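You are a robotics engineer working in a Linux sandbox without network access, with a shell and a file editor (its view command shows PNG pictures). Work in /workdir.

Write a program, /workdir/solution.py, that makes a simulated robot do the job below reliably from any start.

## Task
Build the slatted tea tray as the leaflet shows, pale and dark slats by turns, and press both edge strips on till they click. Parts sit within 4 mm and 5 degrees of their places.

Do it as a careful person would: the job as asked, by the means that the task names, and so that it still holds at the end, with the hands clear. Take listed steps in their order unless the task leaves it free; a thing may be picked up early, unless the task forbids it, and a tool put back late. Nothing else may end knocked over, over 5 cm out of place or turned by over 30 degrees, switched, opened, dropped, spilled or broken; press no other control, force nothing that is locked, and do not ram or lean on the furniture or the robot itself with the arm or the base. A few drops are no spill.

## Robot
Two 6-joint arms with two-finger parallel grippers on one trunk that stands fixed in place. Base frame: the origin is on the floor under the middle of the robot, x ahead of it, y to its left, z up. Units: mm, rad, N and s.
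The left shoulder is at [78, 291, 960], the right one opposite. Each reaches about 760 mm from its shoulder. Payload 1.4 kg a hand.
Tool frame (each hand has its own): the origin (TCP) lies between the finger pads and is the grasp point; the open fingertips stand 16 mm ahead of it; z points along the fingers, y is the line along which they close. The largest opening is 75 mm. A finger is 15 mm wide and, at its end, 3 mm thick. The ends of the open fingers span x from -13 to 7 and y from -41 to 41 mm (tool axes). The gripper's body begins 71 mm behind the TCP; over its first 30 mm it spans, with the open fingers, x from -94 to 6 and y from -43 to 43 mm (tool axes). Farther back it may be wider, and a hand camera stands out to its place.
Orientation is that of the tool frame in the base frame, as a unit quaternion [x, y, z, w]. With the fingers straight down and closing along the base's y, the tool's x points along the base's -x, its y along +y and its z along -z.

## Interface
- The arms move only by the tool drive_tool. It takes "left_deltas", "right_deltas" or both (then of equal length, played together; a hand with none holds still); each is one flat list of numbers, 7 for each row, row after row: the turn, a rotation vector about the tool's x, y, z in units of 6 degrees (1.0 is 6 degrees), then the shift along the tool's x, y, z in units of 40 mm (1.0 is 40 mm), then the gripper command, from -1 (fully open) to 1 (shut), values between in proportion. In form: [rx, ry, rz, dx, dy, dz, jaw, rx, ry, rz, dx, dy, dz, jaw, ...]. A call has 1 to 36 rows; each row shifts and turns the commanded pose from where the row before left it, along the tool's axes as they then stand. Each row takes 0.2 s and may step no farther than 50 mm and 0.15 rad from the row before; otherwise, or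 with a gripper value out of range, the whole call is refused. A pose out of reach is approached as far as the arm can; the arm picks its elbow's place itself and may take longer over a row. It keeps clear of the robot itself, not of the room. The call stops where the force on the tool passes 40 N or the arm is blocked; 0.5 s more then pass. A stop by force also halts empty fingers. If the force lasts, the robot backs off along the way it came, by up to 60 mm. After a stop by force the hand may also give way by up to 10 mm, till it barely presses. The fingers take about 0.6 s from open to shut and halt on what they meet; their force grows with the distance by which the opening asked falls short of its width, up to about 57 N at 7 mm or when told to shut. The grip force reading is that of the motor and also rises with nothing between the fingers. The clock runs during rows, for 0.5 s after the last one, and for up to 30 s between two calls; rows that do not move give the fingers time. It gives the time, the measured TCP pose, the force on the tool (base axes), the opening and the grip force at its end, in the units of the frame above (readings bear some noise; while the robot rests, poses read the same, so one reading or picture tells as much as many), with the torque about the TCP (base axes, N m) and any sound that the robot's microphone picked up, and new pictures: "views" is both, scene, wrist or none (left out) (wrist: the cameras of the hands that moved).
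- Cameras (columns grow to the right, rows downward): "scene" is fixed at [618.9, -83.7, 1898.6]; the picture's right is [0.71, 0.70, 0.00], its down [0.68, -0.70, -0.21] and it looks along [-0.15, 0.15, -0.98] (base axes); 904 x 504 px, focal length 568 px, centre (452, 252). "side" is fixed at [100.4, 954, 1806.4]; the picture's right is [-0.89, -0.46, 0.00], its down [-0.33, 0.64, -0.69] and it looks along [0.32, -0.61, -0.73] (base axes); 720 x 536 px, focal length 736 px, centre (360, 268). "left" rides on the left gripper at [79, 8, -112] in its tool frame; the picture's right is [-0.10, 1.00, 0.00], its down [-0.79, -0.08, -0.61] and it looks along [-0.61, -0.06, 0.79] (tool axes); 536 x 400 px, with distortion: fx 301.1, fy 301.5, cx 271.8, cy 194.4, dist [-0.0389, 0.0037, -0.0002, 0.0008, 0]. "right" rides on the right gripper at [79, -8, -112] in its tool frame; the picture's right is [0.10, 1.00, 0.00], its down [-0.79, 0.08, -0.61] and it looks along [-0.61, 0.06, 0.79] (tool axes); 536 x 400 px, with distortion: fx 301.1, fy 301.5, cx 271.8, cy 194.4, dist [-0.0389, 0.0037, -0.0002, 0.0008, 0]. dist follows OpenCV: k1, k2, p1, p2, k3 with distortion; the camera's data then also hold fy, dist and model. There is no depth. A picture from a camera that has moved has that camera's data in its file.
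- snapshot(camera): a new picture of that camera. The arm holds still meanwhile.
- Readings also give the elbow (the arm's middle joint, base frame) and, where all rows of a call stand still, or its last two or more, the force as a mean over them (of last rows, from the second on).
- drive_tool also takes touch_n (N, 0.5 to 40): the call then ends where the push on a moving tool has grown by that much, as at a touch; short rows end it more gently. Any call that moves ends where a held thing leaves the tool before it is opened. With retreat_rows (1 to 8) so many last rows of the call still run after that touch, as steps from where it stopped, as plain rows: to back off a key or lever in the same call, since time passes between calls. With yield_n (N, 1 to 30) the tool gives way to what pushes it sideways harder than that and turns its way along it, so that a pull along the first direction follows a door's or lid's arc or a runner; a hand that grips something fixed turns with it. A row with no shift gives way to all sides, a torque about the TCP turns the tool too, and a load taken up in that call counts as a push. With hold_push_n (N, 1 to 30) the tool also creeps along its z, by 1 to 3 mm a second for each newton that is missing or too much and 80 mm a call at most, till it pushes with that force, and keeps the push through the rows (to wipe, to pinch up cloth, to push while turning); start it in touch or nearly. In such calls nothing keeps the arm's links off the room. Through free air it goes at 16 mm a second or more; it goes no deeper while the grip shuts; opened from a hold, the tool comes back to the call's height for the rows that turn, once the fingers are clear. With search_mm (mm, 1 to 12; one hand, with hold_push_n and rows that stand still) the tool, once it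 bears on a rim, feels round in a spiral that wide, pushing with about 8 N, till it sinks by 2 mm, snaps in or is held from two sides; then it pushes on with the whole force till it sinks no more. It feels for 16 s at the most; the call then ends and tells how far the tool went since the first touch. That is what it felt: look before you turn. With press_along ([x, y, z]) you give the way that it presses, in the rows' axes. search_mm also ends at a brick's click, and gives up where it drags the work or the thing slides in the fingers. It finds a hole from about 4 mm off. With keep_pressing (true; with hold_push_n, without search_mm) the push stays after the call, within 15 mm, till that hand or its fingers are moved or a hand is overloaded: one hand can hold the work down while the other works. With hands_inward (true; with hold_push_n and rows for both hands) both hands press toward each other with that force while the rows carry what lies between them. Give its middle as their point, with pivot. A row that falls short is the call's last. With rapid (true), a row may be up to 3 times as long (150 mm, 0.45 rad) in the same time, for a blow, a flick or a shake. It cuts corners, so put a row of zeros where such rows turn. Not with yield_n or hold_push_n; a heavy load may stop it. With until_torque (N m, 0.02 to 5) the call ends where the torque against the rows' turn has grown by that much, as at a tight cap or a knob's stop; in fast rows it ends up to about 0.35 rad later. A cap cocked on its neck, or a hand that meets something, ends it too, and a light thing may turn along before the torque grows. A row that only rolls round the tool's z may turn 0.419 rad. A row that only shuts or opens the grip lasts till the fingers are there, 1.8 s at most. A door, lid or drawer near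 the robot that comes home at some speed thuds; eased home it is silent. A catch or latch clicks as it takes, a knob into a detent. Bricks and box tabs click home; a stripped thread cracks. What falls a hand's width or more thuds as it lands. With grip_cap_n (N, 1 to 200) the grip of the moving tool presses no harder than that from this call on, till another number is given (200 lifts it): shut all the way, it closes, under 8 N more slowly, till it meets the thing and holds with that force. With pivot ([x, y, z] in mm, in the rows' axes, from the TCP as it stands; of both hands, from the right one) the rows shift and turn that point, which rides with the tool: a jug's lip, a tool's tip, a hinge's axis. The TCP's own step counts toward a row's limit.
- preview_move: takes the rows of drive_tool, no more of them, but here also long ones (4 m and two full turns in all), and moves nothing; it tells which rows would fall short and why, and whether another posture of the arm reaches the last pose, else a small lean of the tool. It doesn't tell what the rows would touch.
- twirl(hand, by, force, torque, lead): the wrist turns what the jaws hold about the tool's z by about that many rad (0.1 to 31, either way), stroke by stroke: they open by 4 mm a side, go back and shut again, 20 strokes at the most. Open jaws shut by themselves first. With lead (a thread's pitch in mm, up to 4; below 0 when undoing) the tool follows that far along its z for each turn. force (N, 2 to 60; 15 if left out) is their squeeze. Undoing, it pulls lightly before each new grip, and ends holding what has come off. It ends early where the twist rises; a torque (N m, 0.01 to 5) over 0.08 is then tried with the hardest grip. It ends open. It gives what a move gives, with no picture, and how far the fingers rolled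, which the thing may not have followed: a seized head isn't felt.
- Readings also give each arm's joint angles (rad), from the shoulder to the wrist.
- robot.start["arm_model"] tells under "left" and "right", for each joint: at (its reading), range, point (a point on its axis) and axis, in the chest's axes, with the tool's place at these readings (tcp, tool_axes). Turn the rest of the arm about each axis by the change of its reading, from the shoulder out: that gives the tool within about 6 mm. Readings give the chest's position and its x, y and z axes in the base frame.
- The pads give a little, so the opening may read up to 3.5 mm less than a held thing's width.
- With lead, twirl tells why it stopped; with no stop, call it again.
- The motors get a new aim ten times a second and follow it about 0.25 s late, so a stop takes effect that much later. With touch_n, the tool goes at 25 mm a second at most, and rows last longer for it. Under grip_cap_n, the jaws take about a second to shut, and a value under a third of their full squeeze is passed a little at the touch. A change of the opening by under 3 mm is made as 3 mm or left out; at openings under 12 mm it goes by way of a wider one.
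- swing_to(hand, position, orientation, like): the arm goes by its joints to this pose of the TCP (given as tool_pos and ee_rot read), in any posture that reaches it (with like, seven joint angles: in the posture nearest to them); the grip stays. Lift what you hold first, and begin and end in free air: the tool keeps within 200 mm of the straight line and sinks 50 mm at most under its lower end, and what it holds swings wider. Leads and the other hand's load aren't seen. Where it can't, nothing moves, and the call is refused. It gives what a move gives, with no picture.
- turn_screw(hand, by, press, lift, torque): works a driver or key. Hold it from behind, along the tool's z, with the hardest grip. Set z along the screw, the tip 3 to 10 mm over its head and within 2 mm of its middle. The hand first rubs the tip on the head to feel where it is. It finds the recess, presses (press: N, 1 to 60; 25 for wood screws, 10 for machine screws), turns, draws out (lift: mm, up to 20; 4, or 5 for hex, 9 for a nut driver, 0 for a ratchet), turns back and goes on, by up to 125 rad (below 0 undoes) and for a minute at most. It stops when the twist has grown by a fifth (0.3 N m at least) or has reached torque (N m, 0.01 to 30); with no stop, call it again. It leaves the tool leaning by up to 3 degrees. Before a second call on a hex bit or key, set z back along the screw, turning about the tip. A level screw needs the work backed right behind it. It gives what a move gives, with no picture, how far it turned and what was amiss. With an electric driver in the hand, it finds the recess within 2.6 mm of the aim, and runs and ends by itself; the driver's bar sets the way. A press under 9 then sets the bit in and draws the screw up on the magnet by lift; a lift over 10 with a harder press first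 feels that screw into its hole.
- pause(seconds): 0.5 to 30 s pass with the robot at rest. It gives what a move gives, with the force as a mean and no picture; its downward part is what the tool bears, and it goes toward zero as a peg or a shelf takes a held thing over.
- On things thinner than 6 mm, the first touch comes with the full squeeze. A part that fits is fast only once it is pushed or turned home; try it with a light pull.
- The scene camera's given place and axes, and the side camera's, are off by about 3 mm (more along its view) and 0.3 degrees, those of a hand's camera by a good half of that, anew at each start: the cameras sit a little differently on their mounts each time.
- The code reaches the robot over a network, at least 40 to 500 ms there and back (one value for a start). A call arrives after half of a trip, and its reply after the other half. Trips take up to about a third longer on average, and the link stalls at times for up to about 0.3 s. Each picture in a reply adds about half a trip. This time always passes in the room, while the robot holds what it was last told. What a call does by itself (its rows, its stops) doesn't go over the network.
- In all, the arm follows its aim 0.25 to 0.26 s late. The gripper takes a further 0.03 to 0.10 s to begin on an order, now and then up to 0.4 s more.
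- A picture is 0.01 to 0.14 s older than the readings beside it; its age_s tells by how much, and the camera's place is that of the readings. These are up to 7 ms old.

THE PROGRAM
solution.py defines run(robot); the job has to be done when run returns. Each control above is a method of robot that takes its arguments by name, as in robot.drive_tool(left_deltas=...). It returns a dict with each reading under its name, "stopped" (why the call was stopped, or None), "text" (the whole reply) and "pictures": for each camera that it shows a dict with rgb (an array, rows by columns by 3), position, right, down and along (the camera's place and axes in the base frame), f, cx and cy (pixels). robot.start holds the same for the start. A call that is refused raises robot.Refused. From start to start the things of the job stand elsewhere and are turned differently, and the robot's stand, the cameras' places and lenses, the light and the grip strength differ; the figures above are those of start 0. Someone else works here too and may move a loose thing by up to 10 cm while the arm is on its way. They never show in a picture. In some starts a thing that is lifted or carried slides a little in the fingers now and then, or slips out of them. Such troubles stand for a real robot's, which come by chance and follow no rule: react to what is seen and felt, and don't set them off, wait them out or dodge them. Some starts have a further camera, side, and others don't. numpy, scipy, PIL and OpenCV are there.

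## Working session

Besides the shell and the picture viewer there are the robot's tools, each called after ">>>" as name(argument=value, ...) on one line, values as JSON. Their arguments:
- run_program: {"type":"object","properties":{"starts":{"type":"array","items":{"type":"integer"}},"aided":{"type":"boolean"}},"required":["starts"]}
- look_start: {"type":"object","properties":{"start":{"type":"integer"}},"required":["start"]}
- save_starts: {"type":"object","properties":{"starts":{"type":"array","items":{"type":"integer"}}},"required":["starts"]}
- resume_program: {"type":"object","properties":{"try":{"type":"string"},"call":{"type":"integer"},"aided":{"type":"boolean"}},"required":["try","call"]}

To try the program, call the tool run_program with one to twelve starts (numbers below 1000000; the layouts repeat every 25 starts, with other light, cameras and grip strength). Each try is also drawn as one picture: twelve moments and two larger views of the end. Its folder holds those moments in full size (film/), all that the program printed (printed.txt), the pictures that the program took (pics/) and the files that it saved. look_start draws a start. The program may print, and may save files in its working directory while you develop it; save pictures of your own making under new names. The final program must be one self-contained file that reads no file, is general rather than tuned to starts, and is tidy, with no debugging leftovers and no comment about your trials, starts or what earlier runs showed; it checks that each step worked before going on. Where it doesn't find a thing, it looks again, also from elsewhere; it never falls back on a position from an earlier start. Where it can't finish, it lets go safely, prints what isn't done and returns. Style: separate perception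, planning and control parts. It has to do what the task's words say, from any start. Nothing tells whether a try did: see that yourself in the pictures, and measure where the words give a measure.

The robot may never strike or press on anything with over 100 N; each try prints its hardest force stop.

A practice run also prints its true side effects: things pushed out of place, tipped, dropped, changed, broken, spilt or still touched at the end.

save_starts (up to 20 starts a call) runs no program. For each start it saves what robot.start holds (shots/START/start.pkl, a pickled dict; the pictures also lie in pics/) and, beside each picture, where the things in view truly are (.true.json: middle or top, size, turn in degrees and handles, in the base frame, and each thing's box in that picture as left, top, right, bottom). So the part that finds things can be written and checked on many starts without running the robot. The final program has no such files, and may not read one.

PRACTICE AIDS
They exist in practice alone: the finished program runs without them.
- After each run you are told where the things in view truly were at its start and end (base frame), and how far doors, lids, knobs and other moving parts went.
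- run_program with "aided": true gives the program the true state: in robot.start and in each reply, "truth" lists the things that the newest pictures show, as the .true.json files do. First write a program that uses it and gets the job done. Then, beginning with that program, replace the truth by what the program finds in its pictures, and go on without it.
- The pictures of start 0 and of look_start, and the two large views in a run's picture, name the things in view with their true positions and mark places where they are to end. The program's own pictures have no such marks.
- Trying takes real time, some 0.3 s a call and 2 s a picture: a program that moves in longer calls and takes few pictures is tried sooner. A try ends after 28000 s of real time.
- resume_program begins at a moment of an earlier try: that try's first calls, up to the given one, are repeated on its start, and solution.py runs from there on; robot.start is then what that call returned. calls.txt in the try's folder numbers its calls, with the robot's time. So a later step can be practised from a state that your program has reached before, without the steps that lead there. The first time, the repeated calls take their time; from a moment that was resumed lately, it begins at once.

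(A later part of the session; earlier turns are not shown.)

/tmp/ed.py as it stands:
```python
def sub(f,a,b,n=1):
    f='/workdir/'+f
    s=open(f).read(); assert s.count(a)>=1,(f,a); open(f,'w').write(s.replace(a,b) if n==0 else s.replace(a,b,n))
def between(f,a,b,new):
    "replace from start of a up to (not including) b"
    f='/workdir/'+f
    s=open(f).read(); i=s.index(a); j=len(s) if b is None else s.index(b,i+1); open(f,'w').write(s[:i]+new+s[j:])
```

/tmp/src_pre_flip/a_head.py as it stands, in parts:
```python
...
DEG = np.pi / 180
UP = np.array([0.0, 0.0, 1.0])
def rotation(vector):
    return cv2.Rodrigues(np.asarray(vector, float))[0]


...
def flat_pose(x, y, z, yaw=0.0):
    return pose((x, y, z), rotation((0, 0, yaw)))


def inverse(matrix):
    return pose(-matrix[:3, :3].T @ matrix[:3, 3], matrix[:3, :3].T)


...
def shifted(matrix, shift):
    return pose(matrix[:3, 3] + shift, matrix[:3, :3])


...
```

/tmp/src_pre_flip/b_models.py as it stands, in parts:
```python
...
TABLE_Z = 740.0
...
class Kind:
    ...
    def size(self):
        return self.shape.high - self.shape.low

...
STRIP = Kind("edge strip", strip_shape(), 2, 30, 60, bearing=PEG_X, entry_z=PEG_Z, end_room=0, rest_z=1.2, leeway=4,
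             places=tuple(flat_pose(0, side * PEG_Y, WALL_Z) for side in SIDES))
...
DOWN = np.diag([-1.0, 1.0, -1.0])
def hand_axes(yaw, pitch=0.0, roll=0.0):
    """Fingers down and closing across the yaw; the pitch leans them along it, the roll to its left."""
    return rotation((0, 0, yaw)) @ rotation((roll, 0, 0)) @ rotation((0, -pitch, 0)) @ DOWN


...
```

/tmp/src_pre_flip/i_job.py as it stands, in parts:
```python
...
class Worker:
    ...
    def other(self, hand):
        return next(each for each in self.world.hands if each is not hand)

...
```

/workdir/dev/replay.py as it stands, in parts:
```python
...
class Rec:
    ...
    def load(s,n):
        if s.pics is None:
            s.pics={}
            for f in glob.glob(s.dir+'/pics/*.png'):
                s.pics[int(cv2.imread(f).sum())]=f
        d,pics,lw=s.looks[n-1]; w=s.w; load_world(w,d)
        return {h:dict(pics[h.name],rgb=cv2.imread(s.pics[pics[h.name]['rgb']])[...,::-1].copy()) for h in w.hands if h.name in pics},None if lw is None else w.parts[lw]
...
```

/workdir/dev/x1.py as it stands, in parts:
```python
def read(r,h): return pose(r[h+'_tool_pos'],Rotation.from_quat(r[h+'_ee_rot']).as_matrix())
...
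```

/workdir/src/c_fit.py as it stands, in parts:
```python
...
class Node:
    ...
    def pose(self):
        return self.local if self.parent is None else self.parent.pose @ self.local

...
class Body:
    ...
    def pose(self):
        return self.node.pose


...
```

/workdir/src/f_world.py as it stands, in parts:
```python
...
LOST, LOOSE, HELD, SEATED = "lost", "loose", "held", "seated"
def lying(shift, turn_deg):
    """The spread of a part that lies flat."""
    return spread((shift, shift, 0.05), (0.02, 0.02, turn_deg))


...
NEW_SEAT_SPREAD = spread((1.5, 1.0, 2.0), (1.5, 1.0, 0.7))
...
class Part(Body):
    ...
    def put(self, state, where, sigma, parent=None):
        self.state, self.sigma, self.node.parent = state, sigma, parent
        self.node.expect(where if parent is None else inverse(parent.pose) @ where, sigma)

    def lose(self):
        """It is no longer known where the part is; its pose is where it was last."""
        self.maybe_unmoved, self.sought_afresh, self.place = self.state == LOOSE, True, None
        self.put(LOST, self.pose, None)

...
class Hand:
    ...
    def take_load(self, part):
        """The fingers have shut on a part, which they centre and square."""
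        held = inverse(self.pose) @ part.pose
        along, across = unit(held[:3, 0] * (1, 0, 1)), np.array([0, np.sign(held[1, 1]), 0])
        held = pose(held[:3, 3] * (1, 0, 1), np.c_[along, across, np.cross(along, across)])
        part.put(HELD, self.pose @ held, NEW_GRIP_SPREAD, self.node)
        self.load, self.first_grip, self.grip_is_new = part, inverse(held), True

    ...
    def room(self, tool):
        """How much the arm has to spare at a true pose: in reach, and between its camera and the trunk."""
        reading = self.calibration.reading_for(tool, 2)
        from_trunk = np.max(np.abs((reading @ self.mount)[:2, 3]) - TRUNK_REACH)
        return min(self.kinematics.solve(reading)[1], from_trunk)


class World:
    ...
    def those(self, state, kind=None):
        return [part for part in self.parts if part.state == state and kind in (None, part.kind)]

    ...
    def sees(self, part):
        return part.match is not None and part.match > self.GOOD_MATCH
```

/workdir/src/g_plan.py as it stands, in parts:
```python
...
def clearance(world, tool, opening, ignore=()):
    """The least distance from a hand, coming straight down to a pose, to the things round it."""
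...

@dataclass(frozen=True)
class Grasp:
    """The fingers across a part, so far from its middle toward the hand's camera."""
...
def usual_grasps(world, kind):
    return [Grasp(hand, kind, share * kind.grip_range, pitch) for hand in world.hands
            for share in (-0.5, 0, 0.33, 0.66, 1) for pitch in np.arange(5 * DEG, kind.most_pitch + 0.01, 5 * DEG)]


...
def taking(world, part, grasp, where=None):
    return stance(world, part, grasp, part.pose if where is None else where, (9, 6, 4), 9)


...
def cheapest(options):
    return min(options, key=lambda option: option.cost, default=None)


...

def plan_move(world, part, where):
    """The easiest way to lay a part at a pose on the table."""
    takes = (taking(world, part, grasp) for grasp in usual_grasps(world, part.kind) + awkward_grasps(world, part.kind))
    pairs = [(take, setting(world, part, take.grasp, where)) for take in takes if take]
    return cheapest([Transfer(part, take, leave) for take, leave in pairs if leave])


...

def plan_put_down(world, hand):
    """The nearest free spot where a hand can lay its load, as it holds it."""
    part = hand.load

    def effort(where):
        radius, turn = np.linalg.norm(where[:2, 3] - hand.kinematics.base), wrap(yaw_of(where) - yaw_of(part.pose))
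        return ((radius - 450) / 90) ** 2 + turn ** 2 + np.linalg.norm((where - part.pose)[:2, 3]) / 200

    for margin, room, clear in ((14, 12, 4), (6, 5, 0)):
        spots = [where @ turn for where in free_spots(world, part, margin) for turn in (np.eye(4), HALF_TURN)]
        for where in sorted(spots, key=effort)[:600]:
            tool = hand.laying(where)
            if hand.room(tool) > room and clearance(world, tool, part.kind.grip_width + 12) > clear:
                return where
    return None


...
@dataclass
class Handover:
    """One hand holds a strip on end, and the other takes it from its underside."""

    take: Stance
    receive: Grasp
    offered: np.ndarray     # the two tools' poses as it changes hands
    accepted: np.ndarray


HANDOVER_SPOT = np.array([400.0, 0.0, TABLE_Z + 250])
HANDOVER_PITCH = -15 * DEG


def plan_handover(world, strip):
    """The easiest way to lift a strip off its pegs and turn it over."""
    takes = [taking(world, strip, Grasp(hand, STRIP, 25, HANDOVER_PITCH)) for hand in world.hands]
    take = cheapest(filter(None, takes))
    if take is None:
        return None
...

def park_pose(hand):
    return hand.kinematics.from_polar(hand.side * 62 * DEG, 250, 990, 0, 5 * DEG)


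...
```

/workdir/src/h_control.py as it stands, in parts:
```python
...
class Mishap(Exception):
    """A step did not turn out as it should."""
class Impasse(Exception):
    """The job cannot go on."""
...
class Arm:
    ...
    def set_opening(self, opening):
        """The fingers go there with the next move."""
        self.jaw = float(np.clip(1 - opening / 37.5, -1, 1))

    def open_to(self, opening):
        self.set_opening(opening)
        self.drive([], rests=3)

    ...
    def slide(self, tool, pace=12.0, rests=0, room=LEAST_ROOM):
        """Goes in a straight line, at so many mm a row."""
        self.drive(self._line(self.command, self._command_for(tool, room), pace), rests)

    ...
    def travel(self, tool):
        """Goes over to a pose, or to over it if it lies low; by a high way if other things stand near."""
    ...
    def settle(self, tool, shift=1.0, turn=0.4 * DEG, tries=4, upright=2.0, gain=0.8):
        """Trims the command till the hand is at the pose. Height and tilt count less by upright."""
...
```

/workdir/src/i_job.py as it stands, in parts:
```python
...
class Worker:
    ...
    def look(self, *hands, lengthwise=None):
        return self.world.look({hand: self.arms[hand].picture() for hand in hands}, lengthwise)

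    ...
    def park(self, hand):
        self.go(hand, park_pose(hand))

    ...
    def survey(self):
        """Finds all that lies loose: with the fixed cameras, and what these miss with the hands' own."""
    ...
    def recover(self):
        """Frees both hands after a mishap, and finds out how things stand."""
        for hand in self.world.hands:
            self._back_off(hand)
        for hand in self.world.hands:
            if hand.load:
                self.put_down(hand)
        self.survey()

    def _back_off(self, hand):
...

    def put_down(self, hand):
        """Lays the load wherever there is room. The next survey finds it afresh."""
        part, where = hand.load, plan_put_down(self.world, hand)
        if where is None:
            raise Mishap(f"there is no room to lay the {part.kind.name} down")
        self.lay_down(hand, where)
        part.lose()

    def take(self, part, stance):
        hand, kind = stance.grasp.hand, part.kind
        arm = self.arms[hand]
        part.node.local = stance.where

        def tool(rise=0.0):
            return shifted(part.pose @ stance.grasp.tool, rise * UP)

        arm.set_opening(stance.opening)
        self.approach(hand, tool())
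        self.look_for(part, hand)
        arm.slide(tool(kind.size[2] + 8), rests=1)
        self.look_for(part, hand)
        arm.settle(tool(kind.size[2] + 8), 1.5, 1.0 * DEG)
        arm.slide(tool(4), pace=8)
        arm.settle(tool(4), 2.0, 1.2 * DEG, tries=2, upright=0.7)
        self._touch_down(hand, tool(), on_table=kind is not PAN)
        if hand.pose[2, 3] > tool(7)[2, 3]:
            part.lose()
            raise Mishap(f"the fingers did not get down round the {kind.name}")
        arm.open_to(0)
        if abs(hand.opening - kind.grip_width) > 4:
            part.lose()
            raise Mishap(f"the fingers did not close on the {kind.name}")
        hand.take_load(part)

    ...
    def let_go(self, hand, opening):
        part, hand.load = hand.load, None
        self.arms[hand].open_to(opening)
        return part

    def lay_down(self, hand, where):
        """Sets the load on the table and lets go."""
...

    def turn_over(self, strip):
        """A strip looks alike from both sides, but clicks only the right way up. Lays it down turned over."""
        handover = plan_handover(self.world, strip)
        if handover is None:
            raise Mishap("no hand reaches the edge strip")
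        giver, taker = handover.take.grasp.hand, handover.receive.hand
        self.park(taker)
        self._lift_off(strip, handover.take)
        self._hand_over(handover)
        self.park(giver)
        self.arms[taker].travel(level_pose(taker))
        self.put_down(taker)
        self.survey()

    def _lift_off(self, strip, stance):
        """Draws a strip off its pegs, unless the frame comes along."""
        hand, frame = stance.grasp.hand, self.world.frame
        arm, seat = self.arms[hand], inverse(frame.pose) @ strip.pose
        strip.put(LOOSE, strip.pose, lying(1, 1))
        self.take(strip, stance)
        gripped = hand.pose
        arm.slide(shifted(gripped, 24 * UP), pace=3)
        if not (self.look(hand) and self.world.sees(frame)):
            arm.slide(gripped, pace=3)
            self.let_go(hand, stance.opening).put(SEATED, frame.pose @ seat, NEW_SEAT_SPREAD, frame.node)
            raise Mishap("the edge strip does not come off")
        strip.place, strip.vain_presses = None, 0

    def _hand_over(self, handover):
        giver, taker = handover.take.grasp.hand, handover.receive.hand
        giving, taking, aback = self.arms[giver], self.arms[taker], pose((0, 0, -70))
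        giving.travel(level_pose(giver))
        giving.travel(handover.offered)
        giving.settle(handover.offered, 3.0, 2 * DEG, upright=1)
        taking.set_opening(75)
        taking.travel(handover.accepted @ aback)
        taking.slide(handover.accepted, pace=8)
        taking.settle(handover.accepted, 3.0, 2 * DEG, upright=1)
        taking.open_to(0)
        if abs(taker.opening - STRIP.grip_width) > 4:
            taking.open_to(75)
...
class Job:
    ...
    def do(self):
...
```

```bash
cd /workdir; cat > /tmp/v2.py <<'E'
__name__='x'
exec(open('/workdir/dev/replay.py').read())
r=Rec('044_start133'); w=r.w
r.load(104)
s=[p for p in w.those(SEATED,STRIP)][0]
for p in w.those(LOOSE,STRIP): p.state=LOST
for pitch in (-5,0,5,10,15):
  print('pitch',pitch)
  for x in (418,440,460,480):
    out=[]
    for y in (-60,-30,0,30,60,90,130):
        w.frame.node.local=flat_pose(x,y,740,90*DEG); s.node.local=STRIP.places[0]
        h=cheapest(filter(None,[taking(w,s,Grasp(hand,STRIP,25,pitch*DEG)) for hand in w.hands])); out.append('-' if h is None else '%s%.1f'%(h.grasp.hand.name[0],h.cost))
    print(x,'%.0f'%s.pose[0,3],out)
L=w.hands[0]
for up in (-15,-5,0,5,10,15,20):
    print('tool pitch above horizontal',up,[ (x,z,int(L.room(pose((x,18,z),hand_axes(-90*DEG,(90+up)*DEG))))) for x in (360,400,440) for z in (966,1020)])
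E
python3 /tmp/v2.py; cat src/e_kinematics.py | sed -n 1,90p
```

```text
pitch -5
418 494 ['r0.3', '-', '-', '-', 'l0.8', 'l0.0', 'l0.0']
440 516 ['-', '-', '-', '-', '-', 'l1.3', 'l0.0']
460 536 ['-', '-', '-', '-', '-', '-', 'l1.3']
480 556 ['-', '-', '-', '-', '-', '-', '-']
pitch 0
418 494 ['r0.0', 'r0.8', '-', 'l0.8', 'l0.0', 'l0.0', 'l0.0']
440 516 ['r1.3', '-', '-', '-', 'l1.5', 'l0.0', 'l0.0']
460 536 ['-', '-', '-', '-', '-', '-', 'l0.1']
480 556 ['-', '-', '-', '-', '-', '-', '-']
pitch 5
418 494 ['r0.0', 'r0.0', 'l1.9', 'l0.0', 'l0.0', 'l0.0', 'l0.0']
440 516 ['r0.0', '-', '-', '-', 'l0.1', 'l0.0', 'l0.0']
460 536 ['-', '-', '-', '-', '-', 'l0.7', 'l0.0']
480 556 ['-', '-', '-', '-', '-', '-', 'l1.8']
pitch 10
418 494 ['r0.0', 'r0.0', 'l0.0', 'l0.0', 'l0.0', 'l0.0', 'l0.0']
440 516 ['r0.0', 'r0.3', '-', 'l0.4', 'l0.0', 'l0.0', 'l0.0']
460 536 ['r0.9', '-', '-', '-', 'l1.4', 'l0.0', 'l0.0']
480 556 ['-', '-', '-', '-', '-', '-', 'l0.5']
pitch 15
418 494 ['r0.0', 'r0.0', 'l0.0', 'l0.0', 'l0.0', 'l0.0', 'l0.0']
440 516 ['r0.0', 'r0.0', 'r0.8', 'l0.0', 'l0.0', 'l0.0', 'l0.0']
460 536 ['r0.0', 'r1.6', '-', '-', 'l0.1', 'l0.0', 'l0.0']
480 556 ['-', '-', '-', '-', '-', 'l1.5', 'l0.0']
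tool pitch above horizontal -15 [(360, 966, 30), (360, 1020, 29), (400, 966, 26), (400, 1020, 26), (440, 966, 23), (440, 1020, 23)]
tool pitch above horizontal -5 [(360, 966, 19), (360, 1020, 19), (400, 966, 15), (400, 1020, 15), (440, 966, 12), (440, 1020, 12)]
tool pitch above horizontal 0 [(360, 966, 17), (360, 1020, 17), (400, 966, 13), (400, 1020, 13), (440, 966, 10), (440, 1020, 10)]
tool pitch above horizontal 5 [(360, 966, -15), (360, 1020, 10), (400, 966, -10), (400, 1020, 11), (440, 966, -5), (440, 1020, 11)]
tool pitch above horizontal 10 [(360, 966, -51), (360, 1020, -27), (400, 966, -46), (400, 1020, -26), (440, 966, -41), (440, 1020, -23)]
tool pitch above horizontal 15 [(360, 966, -78), (360, 1020, -56), (400, 966, -73), (400, 1020, -54), (440, 966, -66), (440, 1020, -50)]
tool pitch above horizontal 20 [(360, 966, -98), (360, 1020, -79), (400, 966, -91), (400, 1020, -75), (440, 966, -83), (440, 1020, -69)]


# ======================================================================================
# Planning: an arm's kinematics, and how far its hand truly lies from its readings
# ======================================================================================

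def angle_about(axis, start, end):
    return np.arctan2(np.linalg.det([axis, start, end]), start @ end - (axis @ start) * (axis @ end))


class Kinematics:
    """A base swing, three parallel joints and a two-joint wrist, from the robot's own arm model."""

    def __init__(self, model, chest):
        used = [k for k, axis in enumerate(model["axis"]) if np.any(axis)]
        self.at, self.limits = np.array(model["at"])[used], np.array(model["range"])[used]
        self.axes, self.points = unit(np.array(model["axis"])[used]), np.array(model["point"])[used] + chest
        tool_axes = Rotation.from_matrix(np.transpose(model["tool_axes"])).as_matrix()
        self.rest = pose(np.add(model["tcp"], chest), tool_axes)
        self.wrist = self.points[5] + self.axes[5] * ((self.points[4] - self.points[5]) @ self.axes[5])
        self.base = self.points[0, :2]
        self.links = np.diff(self.points[1:4], axis=0)
        self.lengths = np.linalg.norm(self.links, axis=1)
        self.straight_elbow = self.at[2] - angle_about(self.axes[1], *self.links)

    def solve(self, tool):
        """The joint angles for a pose, and the room in mm that the tightest joint has left."""
        base, shoulder, _, wrist_hinge = self.points[:4]
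        swing_axis, hinge, _, _, side_axis, roll_axis = self.axes
        move = tool @ inverse(self.rest)
        wrist = transform(move, self.wrist) - base
        swing = angle_about(swing_axis, self.wrist - base, wrist)
        back = rotation(-swing * swing_axis)
        turned = back @ move[:3, :3]
        side = np.arcsin(np.clip(hinge @ turned @ roll_axis, -1, 1)) - np.arcsin(hinge @ roll_axis)
        side *= np.sign(np.linalg.det([hinge, side_axis, roll_axis]))
        sideways = rotation(side * side_axis)
        tilt = angle_about(hinge, sideways @ roll_axis, turned @ roll_axis)
        tilted = rotation(tilt * hinge)
        roll = angle_about(roll_axis, side_axis, (tilted @ sideways).T @ turned @ side_axis)
        span = base + back @ wrist - tilted @ (self.wrist - wrist_hinge) - shoulder
        cosine = (span @ span - self.lengths @ self.lengths) / (2 * self.lengths.prod())
        bend = np.arccos(np.clip(cosine, -1, 1)) - angle_about(hinge, *self.links)
        lift = angle_about(hinge, self.links[0] + rotation(bend * hinge) @ self.links[1], span)
        joints = wrap(self.at + (swing, lift, bend, tilt - lift - bend, side, roll))
        to_limits = min((joints - self.limits[:, 0]).min(), (self.limits[:, 1] - joints).min())
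        return joints, min(self.lengths.sum() - np.linalg.norm(span), 100 * (to_limits - 0.1))

    def frames(self, joints):
        """The joints' axes and points at these angles."""
        move, axes, points = np.eye(4), [], []
        for axis, point, angle in zip(self.axes, self.points, joints - self.at):
            axes.append(move[:3, :3] @ axis)
            points.append(transform(move, point))
            turn = rotation(angle * axis)
            move = move @ pose(point - turn @ point, turn)
        return np.array(axes), np.array(points)

    def polar(self, tool):
        """A pose as heading, radius and height about the arm's base, and the hand's three angles."""
        x, y = tool[:2, 3] - self.base
        heading, (yaw, pitch, roll) = np.arctan2(y, x), hand_angles(tool[:3, :3])
        return np.array([heading, np.hypot(x, y), tool[2, 3], wrap(yaw - heading), pitch, roll])

    def from_polar(self, heading, radius, z, yaw, pitch=0.0, roll=0.0):
        position = np.r_[self.base + radius * np.array([np.cos(heading), np.sin(heading)]), z]
        return pose(position, hand_axes(heading + yaw, pitch, roll))

    def within_reach(self, tool, room):
        """The pose itself, or the nearest in or out along the radius that leaves this room, or else any."""
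        outward = np.r_[unit(tool[:2, 3] - self.base), 0]
        for least, shift in itertools.product((room, 0.5, -8, -15), sorted(np.arange(-200, 100, 2.0), key=abs)):
            if self.solve(shifted(tool, shift * outward))[1] >= least:
                return shifted(tool, shift * outward)
        return None


class Calibration:
    """Learns the true tool pose from the hand camera: a Kalman filter over the arm's faults.

    These are the joints' offsets, scales and play, the seat of the base and of the tool, and a
    remainder that holds only near the place where it was seen.
    """

    REMAINDER = spread(1.0, 0.25)
    PER_LOOK = spread(0.6, 0.15)

    def __init__(self, kinematics, reading):
        self.kinematics, self.reading = kinematics, reading
        sigma = np.r_[np.repeat((2.5, 0.7), 6) * DEG, np.array([0.15, 0.03, 0.08, 0.05, 0.08, 0.1]) * DEG,
```

```bash
cd /workdir; cat > /tmp/e3.py <<'E'
import sys; sys.path.insert(0,'/workdir/dev')
from ed import *
between('src/g_plan.py','''@dataclass
class Handover:''','''def park_pose(hand):''','''class Handover:
    """One hand holds a strip on end, and the other takes it from its underside."""

    SPOT, PITCH = np.array([400.0, 0.0, TABLE_Z + 250]), -15 * DEG

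    def __init__(self, giver, taker):
        self.give, self.receive = Grasp(giver, STRIP, 25, self.PITCH), Grasp(taker, STRIP, -25, self.PITCH)
        on_end = pose(self.SPOT, hand_axes(-giver.side * 90 * DEG, 90 * DEG) @ DOWN)
        underside = on_end @ pose((0, 0, STRIP.size[2]), rotation((np.pi, 0, 0)))
        self.offered = on_end @ self.give.tool
        self.accepted = underside @ self.receive.tool @ pose((0, 0, 10))

    def level_pose(self, hand):
        """A pose beside the spot, with the strip level and high enough to be swung on end."""
        return pose(self.SPOT + (0, hand.side * 40, -30), hand_axes(-hand.side * 90 * DEG, self.PITCH))


''')
sub('src/g_plan.py','''def plan_put_down(world, hand):
    """The nearest free spot where a hand can lay its load, as it holds it."""''','''def plan_put_down(world, hand, next_grasp=None):
    """The nearest free spot where a hand can lay its load as it holds it, and a further grasp reaches it."""''')
sub('src/g_plan.py','''            if hand.room(tool) > room and clearance(world, tool, part.kind.grip_width + 12) > clear:
                return where
''','''            if hand.room(tool) <= room or clearance(world, tool, part.kind.grip_width + 12) <= clear:
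                continue
            again = next_grasp and taking(world, part, next_grasp, where)
            if not next_grasp or again and again.cost < 0.5:
                return where
''')
sub('src/g_plan.py','''def plan_move(world, part, where):''','''def plan_take(world, part):
    """The easiest way to take a part where it lies."""
    takes = (taking(world, part, grasp) for grasp in usual_grasps(world, part.kind))
    return min(filter(None, takes), key=lambda take: take.cost + take.grasp.cost, default=None)


def plan_move(world, part, where):''')
between('src/i_job.py','''    def put_down(self, hand):''','''    def take(self, part, stance):''','''    def put_down(self, hand, next_grasp=None):
        """Lays the load wherever there is room, and finds it afresh."""
        part, where = hand.load, plan_put_down(self.world, hand, next_grasp)
        if where is None:
            raise Mishap(f"there is no room to lay the {part.kind.name} down")
        self.lay_down(hand, where)
        return part

''')
sub('src/i_job.py','''        """Lays the load wherever there is room, and finds it afresh."""
''','''        """Lays the load wherever there is room, and returns it."""
''')
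sub('src/i_job.py','''            if hand.load:
                self.put_down(hand)
        self.survey()
''','''            if hand.load:
                self.put_down(hand).lose()
        self.survey()
''')
between('src/i_job.py','''    def turn_over(self, strip):''','''

# =====''','''    def turn_over(self, strip):
        """A strip looks alike from both sides, but clicks only the right way up. Lays it down turned over."""
        giver = self._lift_off(strip)
        taker = self.world.other(giver)
        handover = Handover(giver, taker)
        self.put_down(giver, handover.give)
        self.park(taker)
        self.take(strip, taking(self.world, strip, handover.give))
        self._hand_over(handover)
        self.park(giver)
        self.arms[taker].travel(handover.level_pose(taker))
        self.put_down(taker)

    def _lift_off(self, strip):
        """Draws a strip off its pegs, unless the frame comes along. Returns the hand that holds it."""
        frame, stance = self.world.frame, plan_take(self.world, strip)
        seat = inverse(frame.pose) @ strip.pose
        self.take(strip, stance)
        hand, arm = stance.grasp.hand, self.arms[stance.grasp.hand]
        gripped = hand.pose
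        arm.slide(shifted(gripped, 24 * UP), pace=3)
        if not (self.look(hand) and self.world.sees(frame)):
            arm.slide(gripped, pace=3)
            self.let_go(hand, stance.opening).put(SEATED, frame.pose @ seat, NEW_SEAT_SPREAD, frame.node)
            raise Mishap("the edge strip does not come off")
        strip.place, strip.vain_presses = None, 0
        return hand

    def _hand_over(self, handover):
        giver, taker = handover.give.hand, handover.receive.hand
        giving, receiving, aback = self.arms[giver], self.arms[taker], pose((0, 0, -70))
        giving.travel(handover.level_pose(giver))
        giving.travel(handover.offered)
        giving.settle(handover.offered, 3.0, 2 * DEG, upright=1)
        receiving.set_opening(75)
        receiving.travel(handover.accepted @ aback)
        receiving.slide(handover.accepted, pace=8)
        receiving.settle(handover.accepted, 3.0, 2 * DEG, upright=1)
        receiving.open_to(0)
        if abs(taker.opening - STRIP.grip_width) > 4:
            receiving.open_to(75)
            receiving.slide(handover.accepted @ aback)
            self.park(taker)
            giving.travel(handover.level_pose(giver))
            raise Mishap("the other hand did not get hold of the edge strip")
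        strip = self.let_go(giver, 75)
        strip.put(LOOSE, taker.pose @ inverse(handover.receive.tool), None)
        taker.take_load(strip)
        giving.slide(handover.offered @ aback)
''')
E
python3 /tmp/e3.py; sed -n '/def take(self/,/def _touch_down/p' src/i_job.py; cat src/c_fit.py | sed -n 1,80p
```

```text
    def take(self, part, stance):
        hand, kind = stance.grasp.hand, part.kind
        arm = self.arms[hand]
        part.node.local = stance.where

        def tool(rise=0.0):
            return shifted(part.pose @ stance.grasp.tool, rise * UP)

        arm.set_opening(stance.opening)
        self.approach(hand, tool())
        self.look_for(part, hand)
        arm.slide(tool(kind.size[2] + 8), rests=1)
        self.look_for(part, hand)
        arm.settle(tool(kind.size[2] + 8), 1.5, 1.0 * DEG)
        arm.slide(tool(4), pace=8)
        arm.settle(tool(4), 2.0, 1.2 * DEG, tries=2, upright=0.7)
        self._touch_down(hand, tool(), on_table=kind is not PAN)
        if hand.pose[2, 3] > tool(7)[2, 3]:
            part.lose()
            raise Mishap(f"the fingers did not get down round the {kind.name}")
        arm.open_to(0)
        if abs(hand.opening - kind.grip_width) > 4:
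            part.lose()
            raise Mishap(f"the fingers did not close on the {kind.name}")
        hand.take_load(part)

    def _touch_down(self, hand, tool, on_table):


# ======================================================================================
# Perception: fitting the models' edges to pictures
# ======================================================================================

class Node:
    """An uncertain pose, relative to its parent. With no spread it is taken as known."""

    def __init__(self, local, sigma=None, parent=None):
        self.local, self.parent = local, parent
        self.expect(local, sigma)

    def expect(self, local, sigma):
        """Sets the prior, from six standard deviations or from their covariance."""
        self.local = self.mean = local
        self.covariance = np.diag(np.square(sigma)) if np.ndim(sigma) == 1 else sigma
        self.information = None if sigma is None else np.linalg.inv(self.covariance)

    @property
    def pose(self):
        return self.local if self.parent is None else self.parent.pose @ self.local

    def chain(self):
        return [self] + (self.parent.chain() if self.parent else [])


class Body:
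    """A shape that rides on a node."""

    def __init__(self, shape, node):
        self.shape, self.node = shape, node

    @property
    def pose(self):
        return self.node.pose


class View:
    """A picture with its camera, the robot's bodies that may hide things, and where the table is bare."""

    def __init__(self, picture, node, screens=(), ground=None):
        self.image = cv2.GaussianBlur(picture["rgb"].astype(np.float32), (0, 0), 0.6)
        self.focal = np.array([picture["f"], picture.get("fy", picture["f"])])
        self.centre = np.array([picture["cx"], picture["cy"]]) - 0.5
        self.lens = np.asarray(picture.get("dist", np.zeros(5)), float)
        self.node, self.screens, self.ground = node, list(screens), ground

    def project(self, points):
        """Pixels of points given in the base frame; far off the picture for those out of view."""
        seen = transform(inverse(self.node.pose), points)
        depth = np.maximum(seen[..., 2], 1.0)
        x, y = seen[..., 0] / depth, seen[..., 1] / depth
        k1, k2, p1, p2, _ = self.lens
        square = np.minimum(x * x + y * y, 4.0)
        radial = 1 + square * (k1 + square * k2)
        bent = np.stack([x * radial + 2 * p1 * x * y + p2 * (square + 2 * x * x),
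                         y * radial + p1 * (square + 2 * y * y) + 2 * p2 * x * y], axis=-1)
        return np.where(((seen[..., 2] > 20) & (square < 4))[..., None], bent * self.focal + self.centre, -1e4)

    def contains(self, pixels, margin=3):
        height, width = self.image.shape[:2]
        return ((pixels >= margin) & (pixels <= np.array([width, height]) - 1 - margin)).all(axis=-1)

    def colours(self, pixels):
        """Colours at a table of pixels."""
        return cv2.remap(self.image, pixels.astype(np.float32), None, cv2.INTER_LINEAR,
                         borderMode=cv2.BORDER_REPLICATE)

    def cast(self, targets, bodies):
        """What the camera sees toward each target: the share of the way, material and normal."""
        origin = self.node.pose[:3, 3]
        rays = targets - origin
        share = np.where(rays[:, 2] < -1e-6, (TABLE_Z - 0.3 - origin[2]) / np.minimum(rays[:, 2], -1e-6), 1e6)
        material, normal = np.full(len(rays), TABLE), np.tile(UP, (len(rays), 1))
        if self.ground is not None:
            material[~self.ground[cells_of(origin + rays * share[:, None])]] = OTHER
        for body in list(bodies) + self.screens:
            place = body.pose
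            start, local = transform(inverse(place), origin), rays @ place[:3, :3]
```

```bash
cd /workdir; cat > /tmp/e4.py <<'E'
import sys; sys.path.insert(0,'/workdir/dev')
from ed import *
sub('src/i_job.py','''        seat = inverse(frame.pose) @ strip.pose
        self.take(strip, stance)
        hand, arm = stance.grasp.hand, self.arms[stance.grasp.hand]
''','''        if stance is None:
            raise Impasse("no hand reaches the edge strip that does not click")
        hand, arm, seat = stance.grasp.hand, self.arms[stance.grasp.hand], inverse(frame.pose) @ strip.pose
        strip.put(LOOSE, strip.pose, lying(1, 1))
        self.take(strip, stance)
''')
sub('src/i_job.py','''        self.take(strip, taking(self.world, strip, handover.give))
''','''        stance = taking(self.world, strip, handover.give)
        if stance is None:
            raise Mishap("the edge strip cannot be taken so as to turn it over")
        self.take(strip, stance)
''')
sub('src/i_job.py','''            raise Mishap("the edge strip does not come off")''','''            raise Mishap("the edge strip does not come off")''')
E
python3 /tmp/e4.py; python3 dev/build.py; python3 dev/lint.py; grep -n "press_strip\|LOOK" runs/048_start133/trace.txt | tail -5 | cut -c1-150; tail -3 runs/048_start133/calls.txt; ls runs | tail -20
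```

```text
2440 lines
unused ['_', '__len__', 'run']
undefined []
long []
120:1422.0 #128   LOOK 19 ok r[0.  0.2 0.3][ 0.   0.1 -0. ] l[-0.   0.1 -0.1][-0. -0.  0.] grip[-0.1  0.   0.1][-0.  -0.1 -0. ] off[ 0.   0.7 10.7 -0.
128:1434.9 #135   LOOK 20 ok r[-0.1 -0.  -0.3][-0.1 -0.1  0. ] l[ 0.1  0.  -0. ][-0. -0.  0.] grip[-0.1  0.  -0. ][-0.   0.6 -0. ] off[ 1.  -0.1  1.4 
132:1442.4 #140   LOOK 21 ok r[-0.1  0.1  0.5][ 0.1  0.1 -0. ] l[-0.1 -0.   0.2][-0. -0.  0.] seat[ 0.1 -0.   1.7  0.1 -0.6  1.5] M81 fr86 ed61
133:1442.4 #140  press_strip edge strip(508.9 30.4 802.6|90.6)
136:1458.0 #145   LOOK 22 ok l[-0.1  1.  -0.5][-0.1  0.2  0. ] seat[ 0.2 -0.   1.6  0.2 -0.7  1.6] fr71 ed67 be70 be54 pa60 pa50 pa60
753 1484.2 s drive_tool
754 1485.3 s drive_tool
755 1493.2 s drive_tool
042_start121
042_start97
043_start105
043_start118
044_start125
044_start127
044_start132
044_start133
044_start134
044_start135
044_start136
044_start137
044_start139
044_start142
044_start145
044_start148
045_start133
046_start133
047_start133
048_start133
```

```bash
cd /workdir; cat > /tmp/x.py <<'E'

def go(job):
    w=job.world
    job.worker.calibrated=True
    s=[p for p in w.those(SEATED,STRIP) if not p.clicked][0]; s.vain_presses=2
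    sv=job.worker.survey; first=[1]
    def survey():
        if first: first.pop(); return
        sv()
    job.worker.survey=survey
    job.do()
E
python3 dev/mkres.py 048_start133 22 /tmp/x.py; sed -n 736,740p runs/048_start133/calls.txt
```

```text
2609 lines
736 1458.0 s drive_tool
737 1458.4 s snapshot
738 1459.0 s snapshot
739 1460.7 s drive_tool
740 1461.8 s drive_tool
```

>>> resume_program(try="048_start133", call=738)

```text
start 133: the program ran to its end; ended at 2308 s after 258 calls; force stops 0; side effects: none; picture: runs/049_start133/film.png
truly, at the start (base frame, mm): tea tray frame middle [564.0, 32.0, 775.0], turned -102.0 degrees; drip pan middle [549.0, 410.0, 751.0], turned -2.0 degrees; notched bearer middle [465.0, 301.0, 750.0], turned -6.0 degrees; notched bearer middle [484.0, 233.0, 750.0], turned -2.0 degrees; pale slat middle [337.0, -197.0, 746.0], turned -91.0 degrees; dark slat middle [563.0, -244.0, 746.0], turned -89.0 degrees; pale slat middle [404.0, -196.0, 746.0], turned -95.0 degrees; dark slat middle [611.0, -239.0, 746.0], turned -88.0 degrees; pale slat middle [455.0, -242.0, 746.0], turned -92.0 degrees; dark slat middle [712.0, -255.0, 746.0], turned 13.0 degrees; pale slat middle [502.0, -221.0, 746.0], turned -91.0 degrees; edge strip middle [360.0, 44.0, 746.0], turned -90.0 degrees; edge strip middle [411.0, 45.0, 746.0], turned -90.0 degrees
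truly, at the end (base frame, mm): tea tray frame middle [425.0, 36.0, 775.0], turned -89.0 degrees; drip pan middle [427.0, 37.0, 763.0], turned -89.0 degrees; notched bearer middle [385.0, 35.0, 786.0], turned -89.0 degrees; notched bearer middle [466.0, 36.0, 786.0], turned -89.0 degrees; pale slat middle [425.0, -1.0, 794.0], turned -179.0 degrees; dark slat middle [425.0, -39.0, 794.0], turned 0.0 degrees; pale slat middle [425.0, -75.0, 794.0], turned -179.0 degrees; dark slat middle [425.0, 35.0, 794.0], turned 0.0 degrees; pale slat middle [423.0, 147.0, 794.0], turned -180.0 degrees; dark slat middle [423.0, 110.0, 794.0], turned 0.0 degrees; pale slat middle [424.0, 72.0, 794.0], turned -180.0 degrees; edge strip middle [528.0, 46.0, 755.0], turned 90.0 degrees; edge strip middle [351.0, 34.0, 812.0], turned -90.0 degrees; short upright middle [457.0, 530.0, 790.0], turned -90.0 degrees; short upright middle [457.0, 590.0, 790.0], turned -90.0 degrees; short upright middle [457.0, 650.0, 790.0], turned -90.0 degrees
Setback: the edge strip is not where it was
Setback: one edge strip is not to be seen
Setback: one edge strip is not to be seen
Setback: one edge strip is not to be seen
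Setback: one edge strip is not to be seen
Setback: one edge strip is not to be seen
Setback: one edge strip is not to be seen
Setback: one edge strip is not to be seen
Setback: one edge strip is not to be seen
Setback: one edge strip is not to be seen
Setback: one edge strip is not to be seen
Setback: one edge strip is not to be seen
Setback: one edge strip is not to be seen
Not done: 1 x edge strip not in place
```

```bash
cd /workdir; cut -c1-190 runs/049_start133/trace.txt | head -110 | grep -v "^.\{0,12\}  \. xx"
```

```text
1459.8 #1  turn_over edge strip(508.9 30.4 802.6|90.6)
1462.8 #2   . l [508.3  30.2 841.9] e [-0.3 -2.8 -1.7] [ 0.4 -0.1  0.3] F [-7.9  3.4 -0.5] o48.4 
1462.8 #4   LOOK 1 ok l[-0.9 -0.4  0.6][-0.2 -0.1  0.1] M25 fr74 ed25 ed55 be55 pa61 da64 da57
1462.8 #5   LOOK 2 ok l[-0.   0.2  0. ][ 0.  0. -0.] M22 fr74 ed22 ed60 be63 pa61 da64 da57
1462.8 #5   MISHAP the edge strip is not where it was
1462.8 #5  recover
1467.2 #6   . l [509.4  27.7 840. ] e [-0.2 -1.7 -1.2] [ 0.1  0.  -0. ] F [-0.6  0.2 -0.9] o48.4 
1468.3 #7   . l [510.2  26.6 841.6] e [ 0.7 -1.2 -1.8] [ 0.  -0.  -0.1] F [-4.9  3.3 -1.3] o48.4 
1469.3 #8   . r [ 179.1 -521.6  990.8] e [-0.1  0.   0. ] [0. 0. 0.] F [ 1.2 -0.5  0.1] o38.4 
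1470.4 #9   . r [ 179.1 -521.6  990.8] e [-0. -0. -0.] [ 0.  0. -0.] F [ 0.  -0.1 -0.3] o38.4 
1470.4 #9   survey
1478.4 #10    . l [179.9 519.3 989.9] e [ 2.7 -0.5 -0.2] [ 0.3  0.3 -0.3] F [ 1.   1.3 -0.1] o48.4 
1478.4 #12    SURVEY frame(433.0 29.6 740.3|91.0) seated lost seated seated seated seated seated seated seated seated seated seated
1478.4 #12    look_round
1491.0 #13     . l [389.9 159.9 938.4] e [-0.5 -0.1 -1.8] [0.4 0.7 0.2] F [-2.3  1.6  0. ] o75.2 
1491.0 #14     LOOK 3 ok l[ 1.5  0.4 -1.7][-0.5 -0.5 -0.1] fr70 ed68* pa44 pa48
1491.0 #14     SURVEY frame(433.5 29.1 740.3|90.3) seated lost seated seated seated seated seated seated seated seated seated seated
1497.9 #15     . l [420.9 256.3 888.9] e [ 1.2 -2.  -0.4] [0.6 0.1 0.2] F [-0.4 -0.6  0.7] o75.2 
1497.9 #17     LOOK 4 ok l[-0.4 -0.1  0.9][0.1 0.2 0.2] fr88 ed59 be73
1497.9 #17     SURVEY frame(433.6 29.3 740.3|90.7) seated lost seated seated seated seated seated seated seated seated seated seated
1505.9 #18     . l [500.1 296.2 938.7] e [-0.  -3.1 -1.5] [ 0.2  0.6 -0.5] F [-2.4 -0.2 -1.3] o75.2 
1505.9 #19     LOOK 5 ok l[-1.3  1.4 -0.1][-0.1 -0.2 -0.2] fr79 pa84*
1505.9 #19     SURVEY frame(433.1 28.7 740.3|90.6) seated lost seated seated seated seated seated seated seated seated seated seated
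1513.5 #20     . l [181.9 517.8 989. ] e [ 4.  -1.5 -0.8] [ 0.2  0.4 -0.3] F [ 0.7  0.4 -0.9] o75.2 
1521.2 #21     . r [ 389.8 -103.3  942.2] e [-1.1 -0.8  1.8] [ 0.2  0.4 -0.4] F [ 0.5 -0.6 -1.2] o75.2 
1521.2 #22     LOOK 6 ok r[ 0.6 -0.2  0.4][ 0.2 -0.2 -0. ] fr67 ed61 be63 be60 pa58 pa60 pa47 pa74 da56 da62
1521.2 #22     SURVEY frame(433.3 28.9 740.3|90.7) seated lost seated seated seated seated seated seated seated seated seated seated
1528.2 #23     . r [ 418.9 -198.2  888.7] e [-0.3  1.2 -1. ] [ 0.2 -0.1 -0.3] F [-5.  -0.8 -0.4] o75.2 
1528.2 #24     LOOK 7 ok r[-0.5  0.  -0.3][0. 0. 0.] fr91 ed69 be73
1528.2 #24     SURVEY frame(433.3 28.7 740.3|90.8) seated lost seated seated seated seated seated seated seated seated seated seated
1535.4 #25     . r [ 497.7 -239.2  939.8] e [-2.1  1.2 -0.6] [0.2 0.1 0.2] F [-1.1 -0.7 -0.1] o75.2 
1535.4 #26     LOOK 8 ok r[-0.4 -0.6  0.3][ 0.1 -0.1  0.1] fr79
1535.4 #26     SURVEY frame(433.1 29.0 740.3|90.8) seated lost seated seated seated seated seated seated seated seated seated seated
1543.6 #27     . r [ 177.7 -519.   988.8] e [ 0.1  1.2 -1.1] [-0.   0.1 -0. ] F [ 1.8 -1.6  1.4] o75.2 
1543.6 #27  recover
1544.7 #28   . l [183.3 516.7 989.3] e [ 1.7 -1.3  0.2] [ 0.3  0.2 -0.1] F [0.5 3.5 1.8] o75.2 
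1545.8 #29   . l [185.5 515.3 989.1] e [ 2.2 -1.4 -0.2] [0.1 0.3 0. ] F [0.6 3.8 1.8] o75.2 
1546.9 #30   . r [ 176.8 -518.2  988.7] e [-0.9  0.8 -0.1] [ 0.2  0.  -0.2] F [ 3.4 -5.1  3.4] o75.2 
1548.0 #31   . r [ 175.7 -517.5  988.2] e [-1.1  0.7 -0.5] [ 0.  0. -0.] F [ 2.7 -3.4  2.1] o75.2 
1548.0 #31   survey
1548.0 #33    SURVEY frame(433.1 29.0 740.3|90.8) seated lost seated seated seated seated seated seated seated seated seated seated
1548.0 #33    look_round
1560.6 #34     . l [390.4 159.2 938.8] e [ 0.4  0.4 -1.4] [0.4 0.7 0.4] F [-1.6  1.  -1. ] o75.2 
1560.6 #35     LOOK 9 ok l[ 0.3  0.5 -0.1][-0.1 -0.2 -0.1] fr71 be71 be71 pa33 pa48
1560.6 #35     SURVEY frame(433.1 28.7 740.3|90.6) seated lost seated seated seated seated seated seated seated seated seated seated
1567.8 #36     . l [421.1 254.7 888.9] e [ 1.6 -3.6 -1. ] [0.3 0.3 0.1] F [-1.5 -0.7 -1.1] o75.2 
1567.8 #38     LOOK 10 ok l[-0.4 -0.2  0.3][-0.   0.1  0.1] fr88 ed56 be72 be71
1567.8 #38     SURVEY frame(433.2 28.9 740.3|90.8) seated lost seated seated seated seated seated seated seated seated seated seated
1575.8 #39     . l [498.5 295.7 937.9] e [-1.4 -2.9 -2.2] [ 0.2  0.6 -0.3] F [-1.7  0.2 -0.5] o75.2 
1575.8 #40     LOOK 11 ok l[-1.   1.2  0.2][-0.1 -0.2 -0.2] fr78
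1575.8 #40     SURVEY frame(432.8 28.4 740.3|90.7) seated lost seated seated seated seated seated seated seated seated seated seated
1583.4 #41     . l [181.5 518.7 989.4] e [ 3.7 -0.8 -0.6] [ 0.4  0.4 -0.4] F [1.3 1.  0.9] o75.2 
1591.1 #42     . r [ 390.3 -104.4  940.7] e [-0.6 -1.4  0.2] [ 0.4  0.3 -0.4] F [-1.7 -2.2 -0.5] o75.2 
1591.1 #43     LOOK 12 ok r[ 0.7 -0.3  0.5][ 0.2 -0.2 -0. ] fr68 ed64 be66 be66 pa61 pa65 pa46 pa61 da64 da65
1591.1 #43     SURVEY frame(432.9 28.6 740.3|90.8) seated lost seated seated seated seated seated seated seated seated seated seated
1598.1 #44     . r [ 420.5 -198.3  891.3] e [1.3 1.3 1.5] [ 0.1 -0.2 -0.5] F [-0.8  1.8  0.7] o75.2 
1598.1 #45     LOOK 13 ok r[-0.4  0.3 -0.3][ 0.   0.  -0.1] fr90 ed68 be73
1598.1 #45     SURVEY frame(433.1 28.5 740.3|90.8) seated lost seated seated seated seated seated seated seated seated seated seated
1605.2 #46     . r [ 498.3 -239.   939.7] e [-1.6  1.7 -0.7] [0.3 0.2 0.3] F [-3.8 -0.3 -1.4] o75.2 
1605.2 #47     LOOK 14 ok r[-0.2 -0.3  0.2][ 0.1 -0.   0. ] fr80
1605.2 #47     SURVEY frame(432.9 28.6 740.3|90.8) seated lost seated seated seated seated seated seated seated seated seated seated
1613.4 #48     . r [ 177.9 -521.2  988.5] e [ 0.2 -0.9 -1.3] [-0.   0.2 -0. ] F [ 1.1 -1.5  0.1] o75.2 
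1613.4 #48  recover
1614.5 #49   . l [181.5 517.8 989.2] e [ 0.3 -0.9 -0.2] [0.1 0.3 0.3] F [-1.   1.1  1.6] o75.2 
1615.6 #50   . l [182.5 516.3 989.5] e [ 1.  -1.6  0.2] [ 0.1  0.5 -0.2] F [-0.7 -1.2 -1. ] o75.2 
1616.7 #51   . r [ 177.5 -521.1  988.3] e [-0.4  0.1 -0.2] [ 0.  0. -0.] F [ 1.4 -1.6  0.3] o75.2 
1617.8 #52   . r [ 177.  -521.2  988.2] e [-0.5 -0.1 -0.1] [ 0.  -0.  -0.2] F [ 0.4 -0.9  1.7] o75.2 
1617.8 #52   survey
1617.8 #54    SURVEY frame(432.9 28.6 740.3|90.8) seated lost seated seated seated seated seated seated seated seated seated seated
1617.8 #54    look_round
1629.9 #55     . l [390.7 157.7 938. ] e [ 0.6 -0.8 -2.3] [0.3 0.7 0.1] F [-2.1  1.6  0. ] o75.2 
1629.9 #56     LOOK 15 ok l[ 0.1  0.5 -0.1][ 0.  -0.1 -0.1] fr71 be69 be72 pa29 pa35
1629.9 #56     SURVEY frame(432.9 28.4 740.3|90.7) seated lost seated seated seated seated seated seated seated seated seated seated
1637.0 #57     . l [421. 257. 889.] e [ 1.5 -1.1 -0.8] [0.3 0.2 0.2] F [-0.8 -0.7  0.8] o75.2 
1637.0 #59     LOOK 16 ok l[-0.4 -0.4  0.2][-0.1  0.1  0.2] fr89 ed67 be72
1637.0 #59     SURVEY frame(433.0 28.6 740.3|90.8) seated lost seated seated seated seated seated seated seated seated seated seated
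1644.9 #60     . l [498.6 295.4 936.9] e [-1.2 -3.  -3.1] [ 0.1  0.6 -0.3] F [-2.6  0.5 -1.5] o75.2 
1644.9 #61     LOOK 17 ok l[-0.7  0.9  0.3][-0.1 -0.1 -0.1] fr80
1644.9 #61     SURVEY frame(432.7 28.2 740.3|90.7) seated lost seated seated seated seated seated seated seated seated seated seated
1652.5 #62     . l [180.9 518.2 989.8] e [ 3.4 -1.5 -0.2] [ 0.2  0.4 -0.4] F [1.3 1.7 1.4] o75.2 
1660.2 #63     . r [ 390.2 -104.6  941.1] e [-0.8 -1.4  0.6] [ 0.1  0.4 -0.5] F [-2.3 -2.1  0. ] o75.2 
1660.2 #64     LOOK 18 ok r[ 0.9 -0.5  0.5][ 0.1 -0.2 -0. ] fr67 be70 be63 pa62 pa61 pa45 pa35 da58 da61
1660.2 #64     SURVEY frame(432.9 28.6 740.3|90.8) seated lost seated seated seated seated seated seated seated seated seated seated
1667.1 #65     . r [ 417.3 -199.   886.5] e [-1.8  0.8 -3.4] [-0.3  0.2 -0.4] F [2.2 0.8 0.2] o75.2 
1667.1 #66     LOOK 19 ok r[-0.2  0.2 -0.3][-0.1 -0.  -0. ] fr91 ed71
1667.1 #66     SURVEY frame(433.0 28.5 740.3|90.8) seated lost seated seated seated seated seated seated seated seated seated seated
1674.3 #67     . r [ 497.3 -239.7  938.3] e [-2.9  1.3 -2.2] [0.3 0.3 0.2] F [-1.2  0.1 -0.7] o75.2 
1674.3 #68     LOOK 20 ok r[-0.3 -0.4  0.2][ 0.1 -0.   0.1] fr79
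1674.3 #68     SURVEY frame(432.9 28.7 740.3|90.9) seated lost seated seated seated seated seated seated seated seated seated seated
1682.6 #69     . r [ 177.4 -519.9  988.3] e [-0.4  0.5 -1.4] [-0.2  0.1  0. ] F [ 2.  -1.   1.3] o75.2 
1682.6 #69  recover
1683.7 #70   . l [181.5 517.4 989.6] e [ 0.9 -1.  -0.3] [0.2 0.4 0.2] F [-0.2  2.9  0.8] o75.2 
1684.8 #71   . l [183.6 515.6 989.7] e [ 2.1 -1.8  0.1] [-0.   0.4 -0.1] F [-2.  -1.7 -0.4] o75.2 
1685.8 #72   . r [ 175.8 -518.7  987.4] e [-1.6  1.2 -0.9] [ 0.1  0.2 -0. ] F [ 1.7 -2.1  1.2] o75.2 
1686.9 #73   . r [ 174.4 -517.1  987.3] e [-1.4  1.6 -0.1] [ 0.  -0.  -0.1] F [ 1.7 -2.   0.6] o75.2 
1686.9 #73   survey
1686.9 #75    SURVEY frame(432.9 28.7 740.3|90.9) seated lost seated seated seated seated seated seated seated seated seated seated
1686.9 #75    look_round
1699.3 #76     . l [390.2 158.5 938.4] e [ 0.1 -0.1 -1.9] [0.1 0.6 0.3] F [-0.5  0.7 -0.1] o75.2 
1699.3 #77     LOOK 21 ok l[ 0.   0.7 -0.2][ 0.  -0.  -0.1] fr73 be73 be73 pa29 pa36
1699.3 #77     SURVEY frame(432.7 28.4 740.3|90.8) seated lost seated seated seated seated seated seated seated seated seated seated
1706.4 #78     . l [421.5 255.9 888.5] e [ 2.1 -2.3 -1.2] [ 0.3 -0.   0.1] F [ 0.5 -0.9  0.8] o75.2 
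1706.4 #80     LOOK 22 ok l[-0.4 -0.5  0.1][-0.1  0.1  0.2] fr89 ed65 be72
1706.4 #80     SURVEY frame(433.0 28.6 740.3|90.8) seated lost seated seated seated seated seated seated seated seated seated seated
1714.4 #81     . l [499.9 295.6 936.4] e [ 0.1 -2.9 -3.5] [ 0.1  0.5 -0.3] F [ 3.1 -1.  -1.3] o75.2 
1714.4 #82     LOOK 23 ok l[-0.6  0.7  0.2][-0.1 -0.1 -0.1] fr77
1714.4 #82     SURVEY frame(432.7 28.3 740.3|90.7) seated lost seated seated seated seated seated seated seated seated seated seated
1722.0 #83     . l [181.2 519.  988.9] e [ 3.6 -0.7 -1. ] [ 0.4  0.4 -0.4] F [1.3 1.2 0.2] o75.2 
1729.7 #84     . r [ 389.2 -104.7  940.2] e [-1.7 -1.5 -0.2] [ 0.2  0.3 -0.4] F [-1.6 -1.3 -0.7] o75.2 
1729.7 #85     LOOK 24 ok r[ 0.7 -0.5  0.1][ 0.1 -0.1  0. ] fr67 ed74 be59 be69 pa57 pa51 pa48 pa37 da56 da64
```

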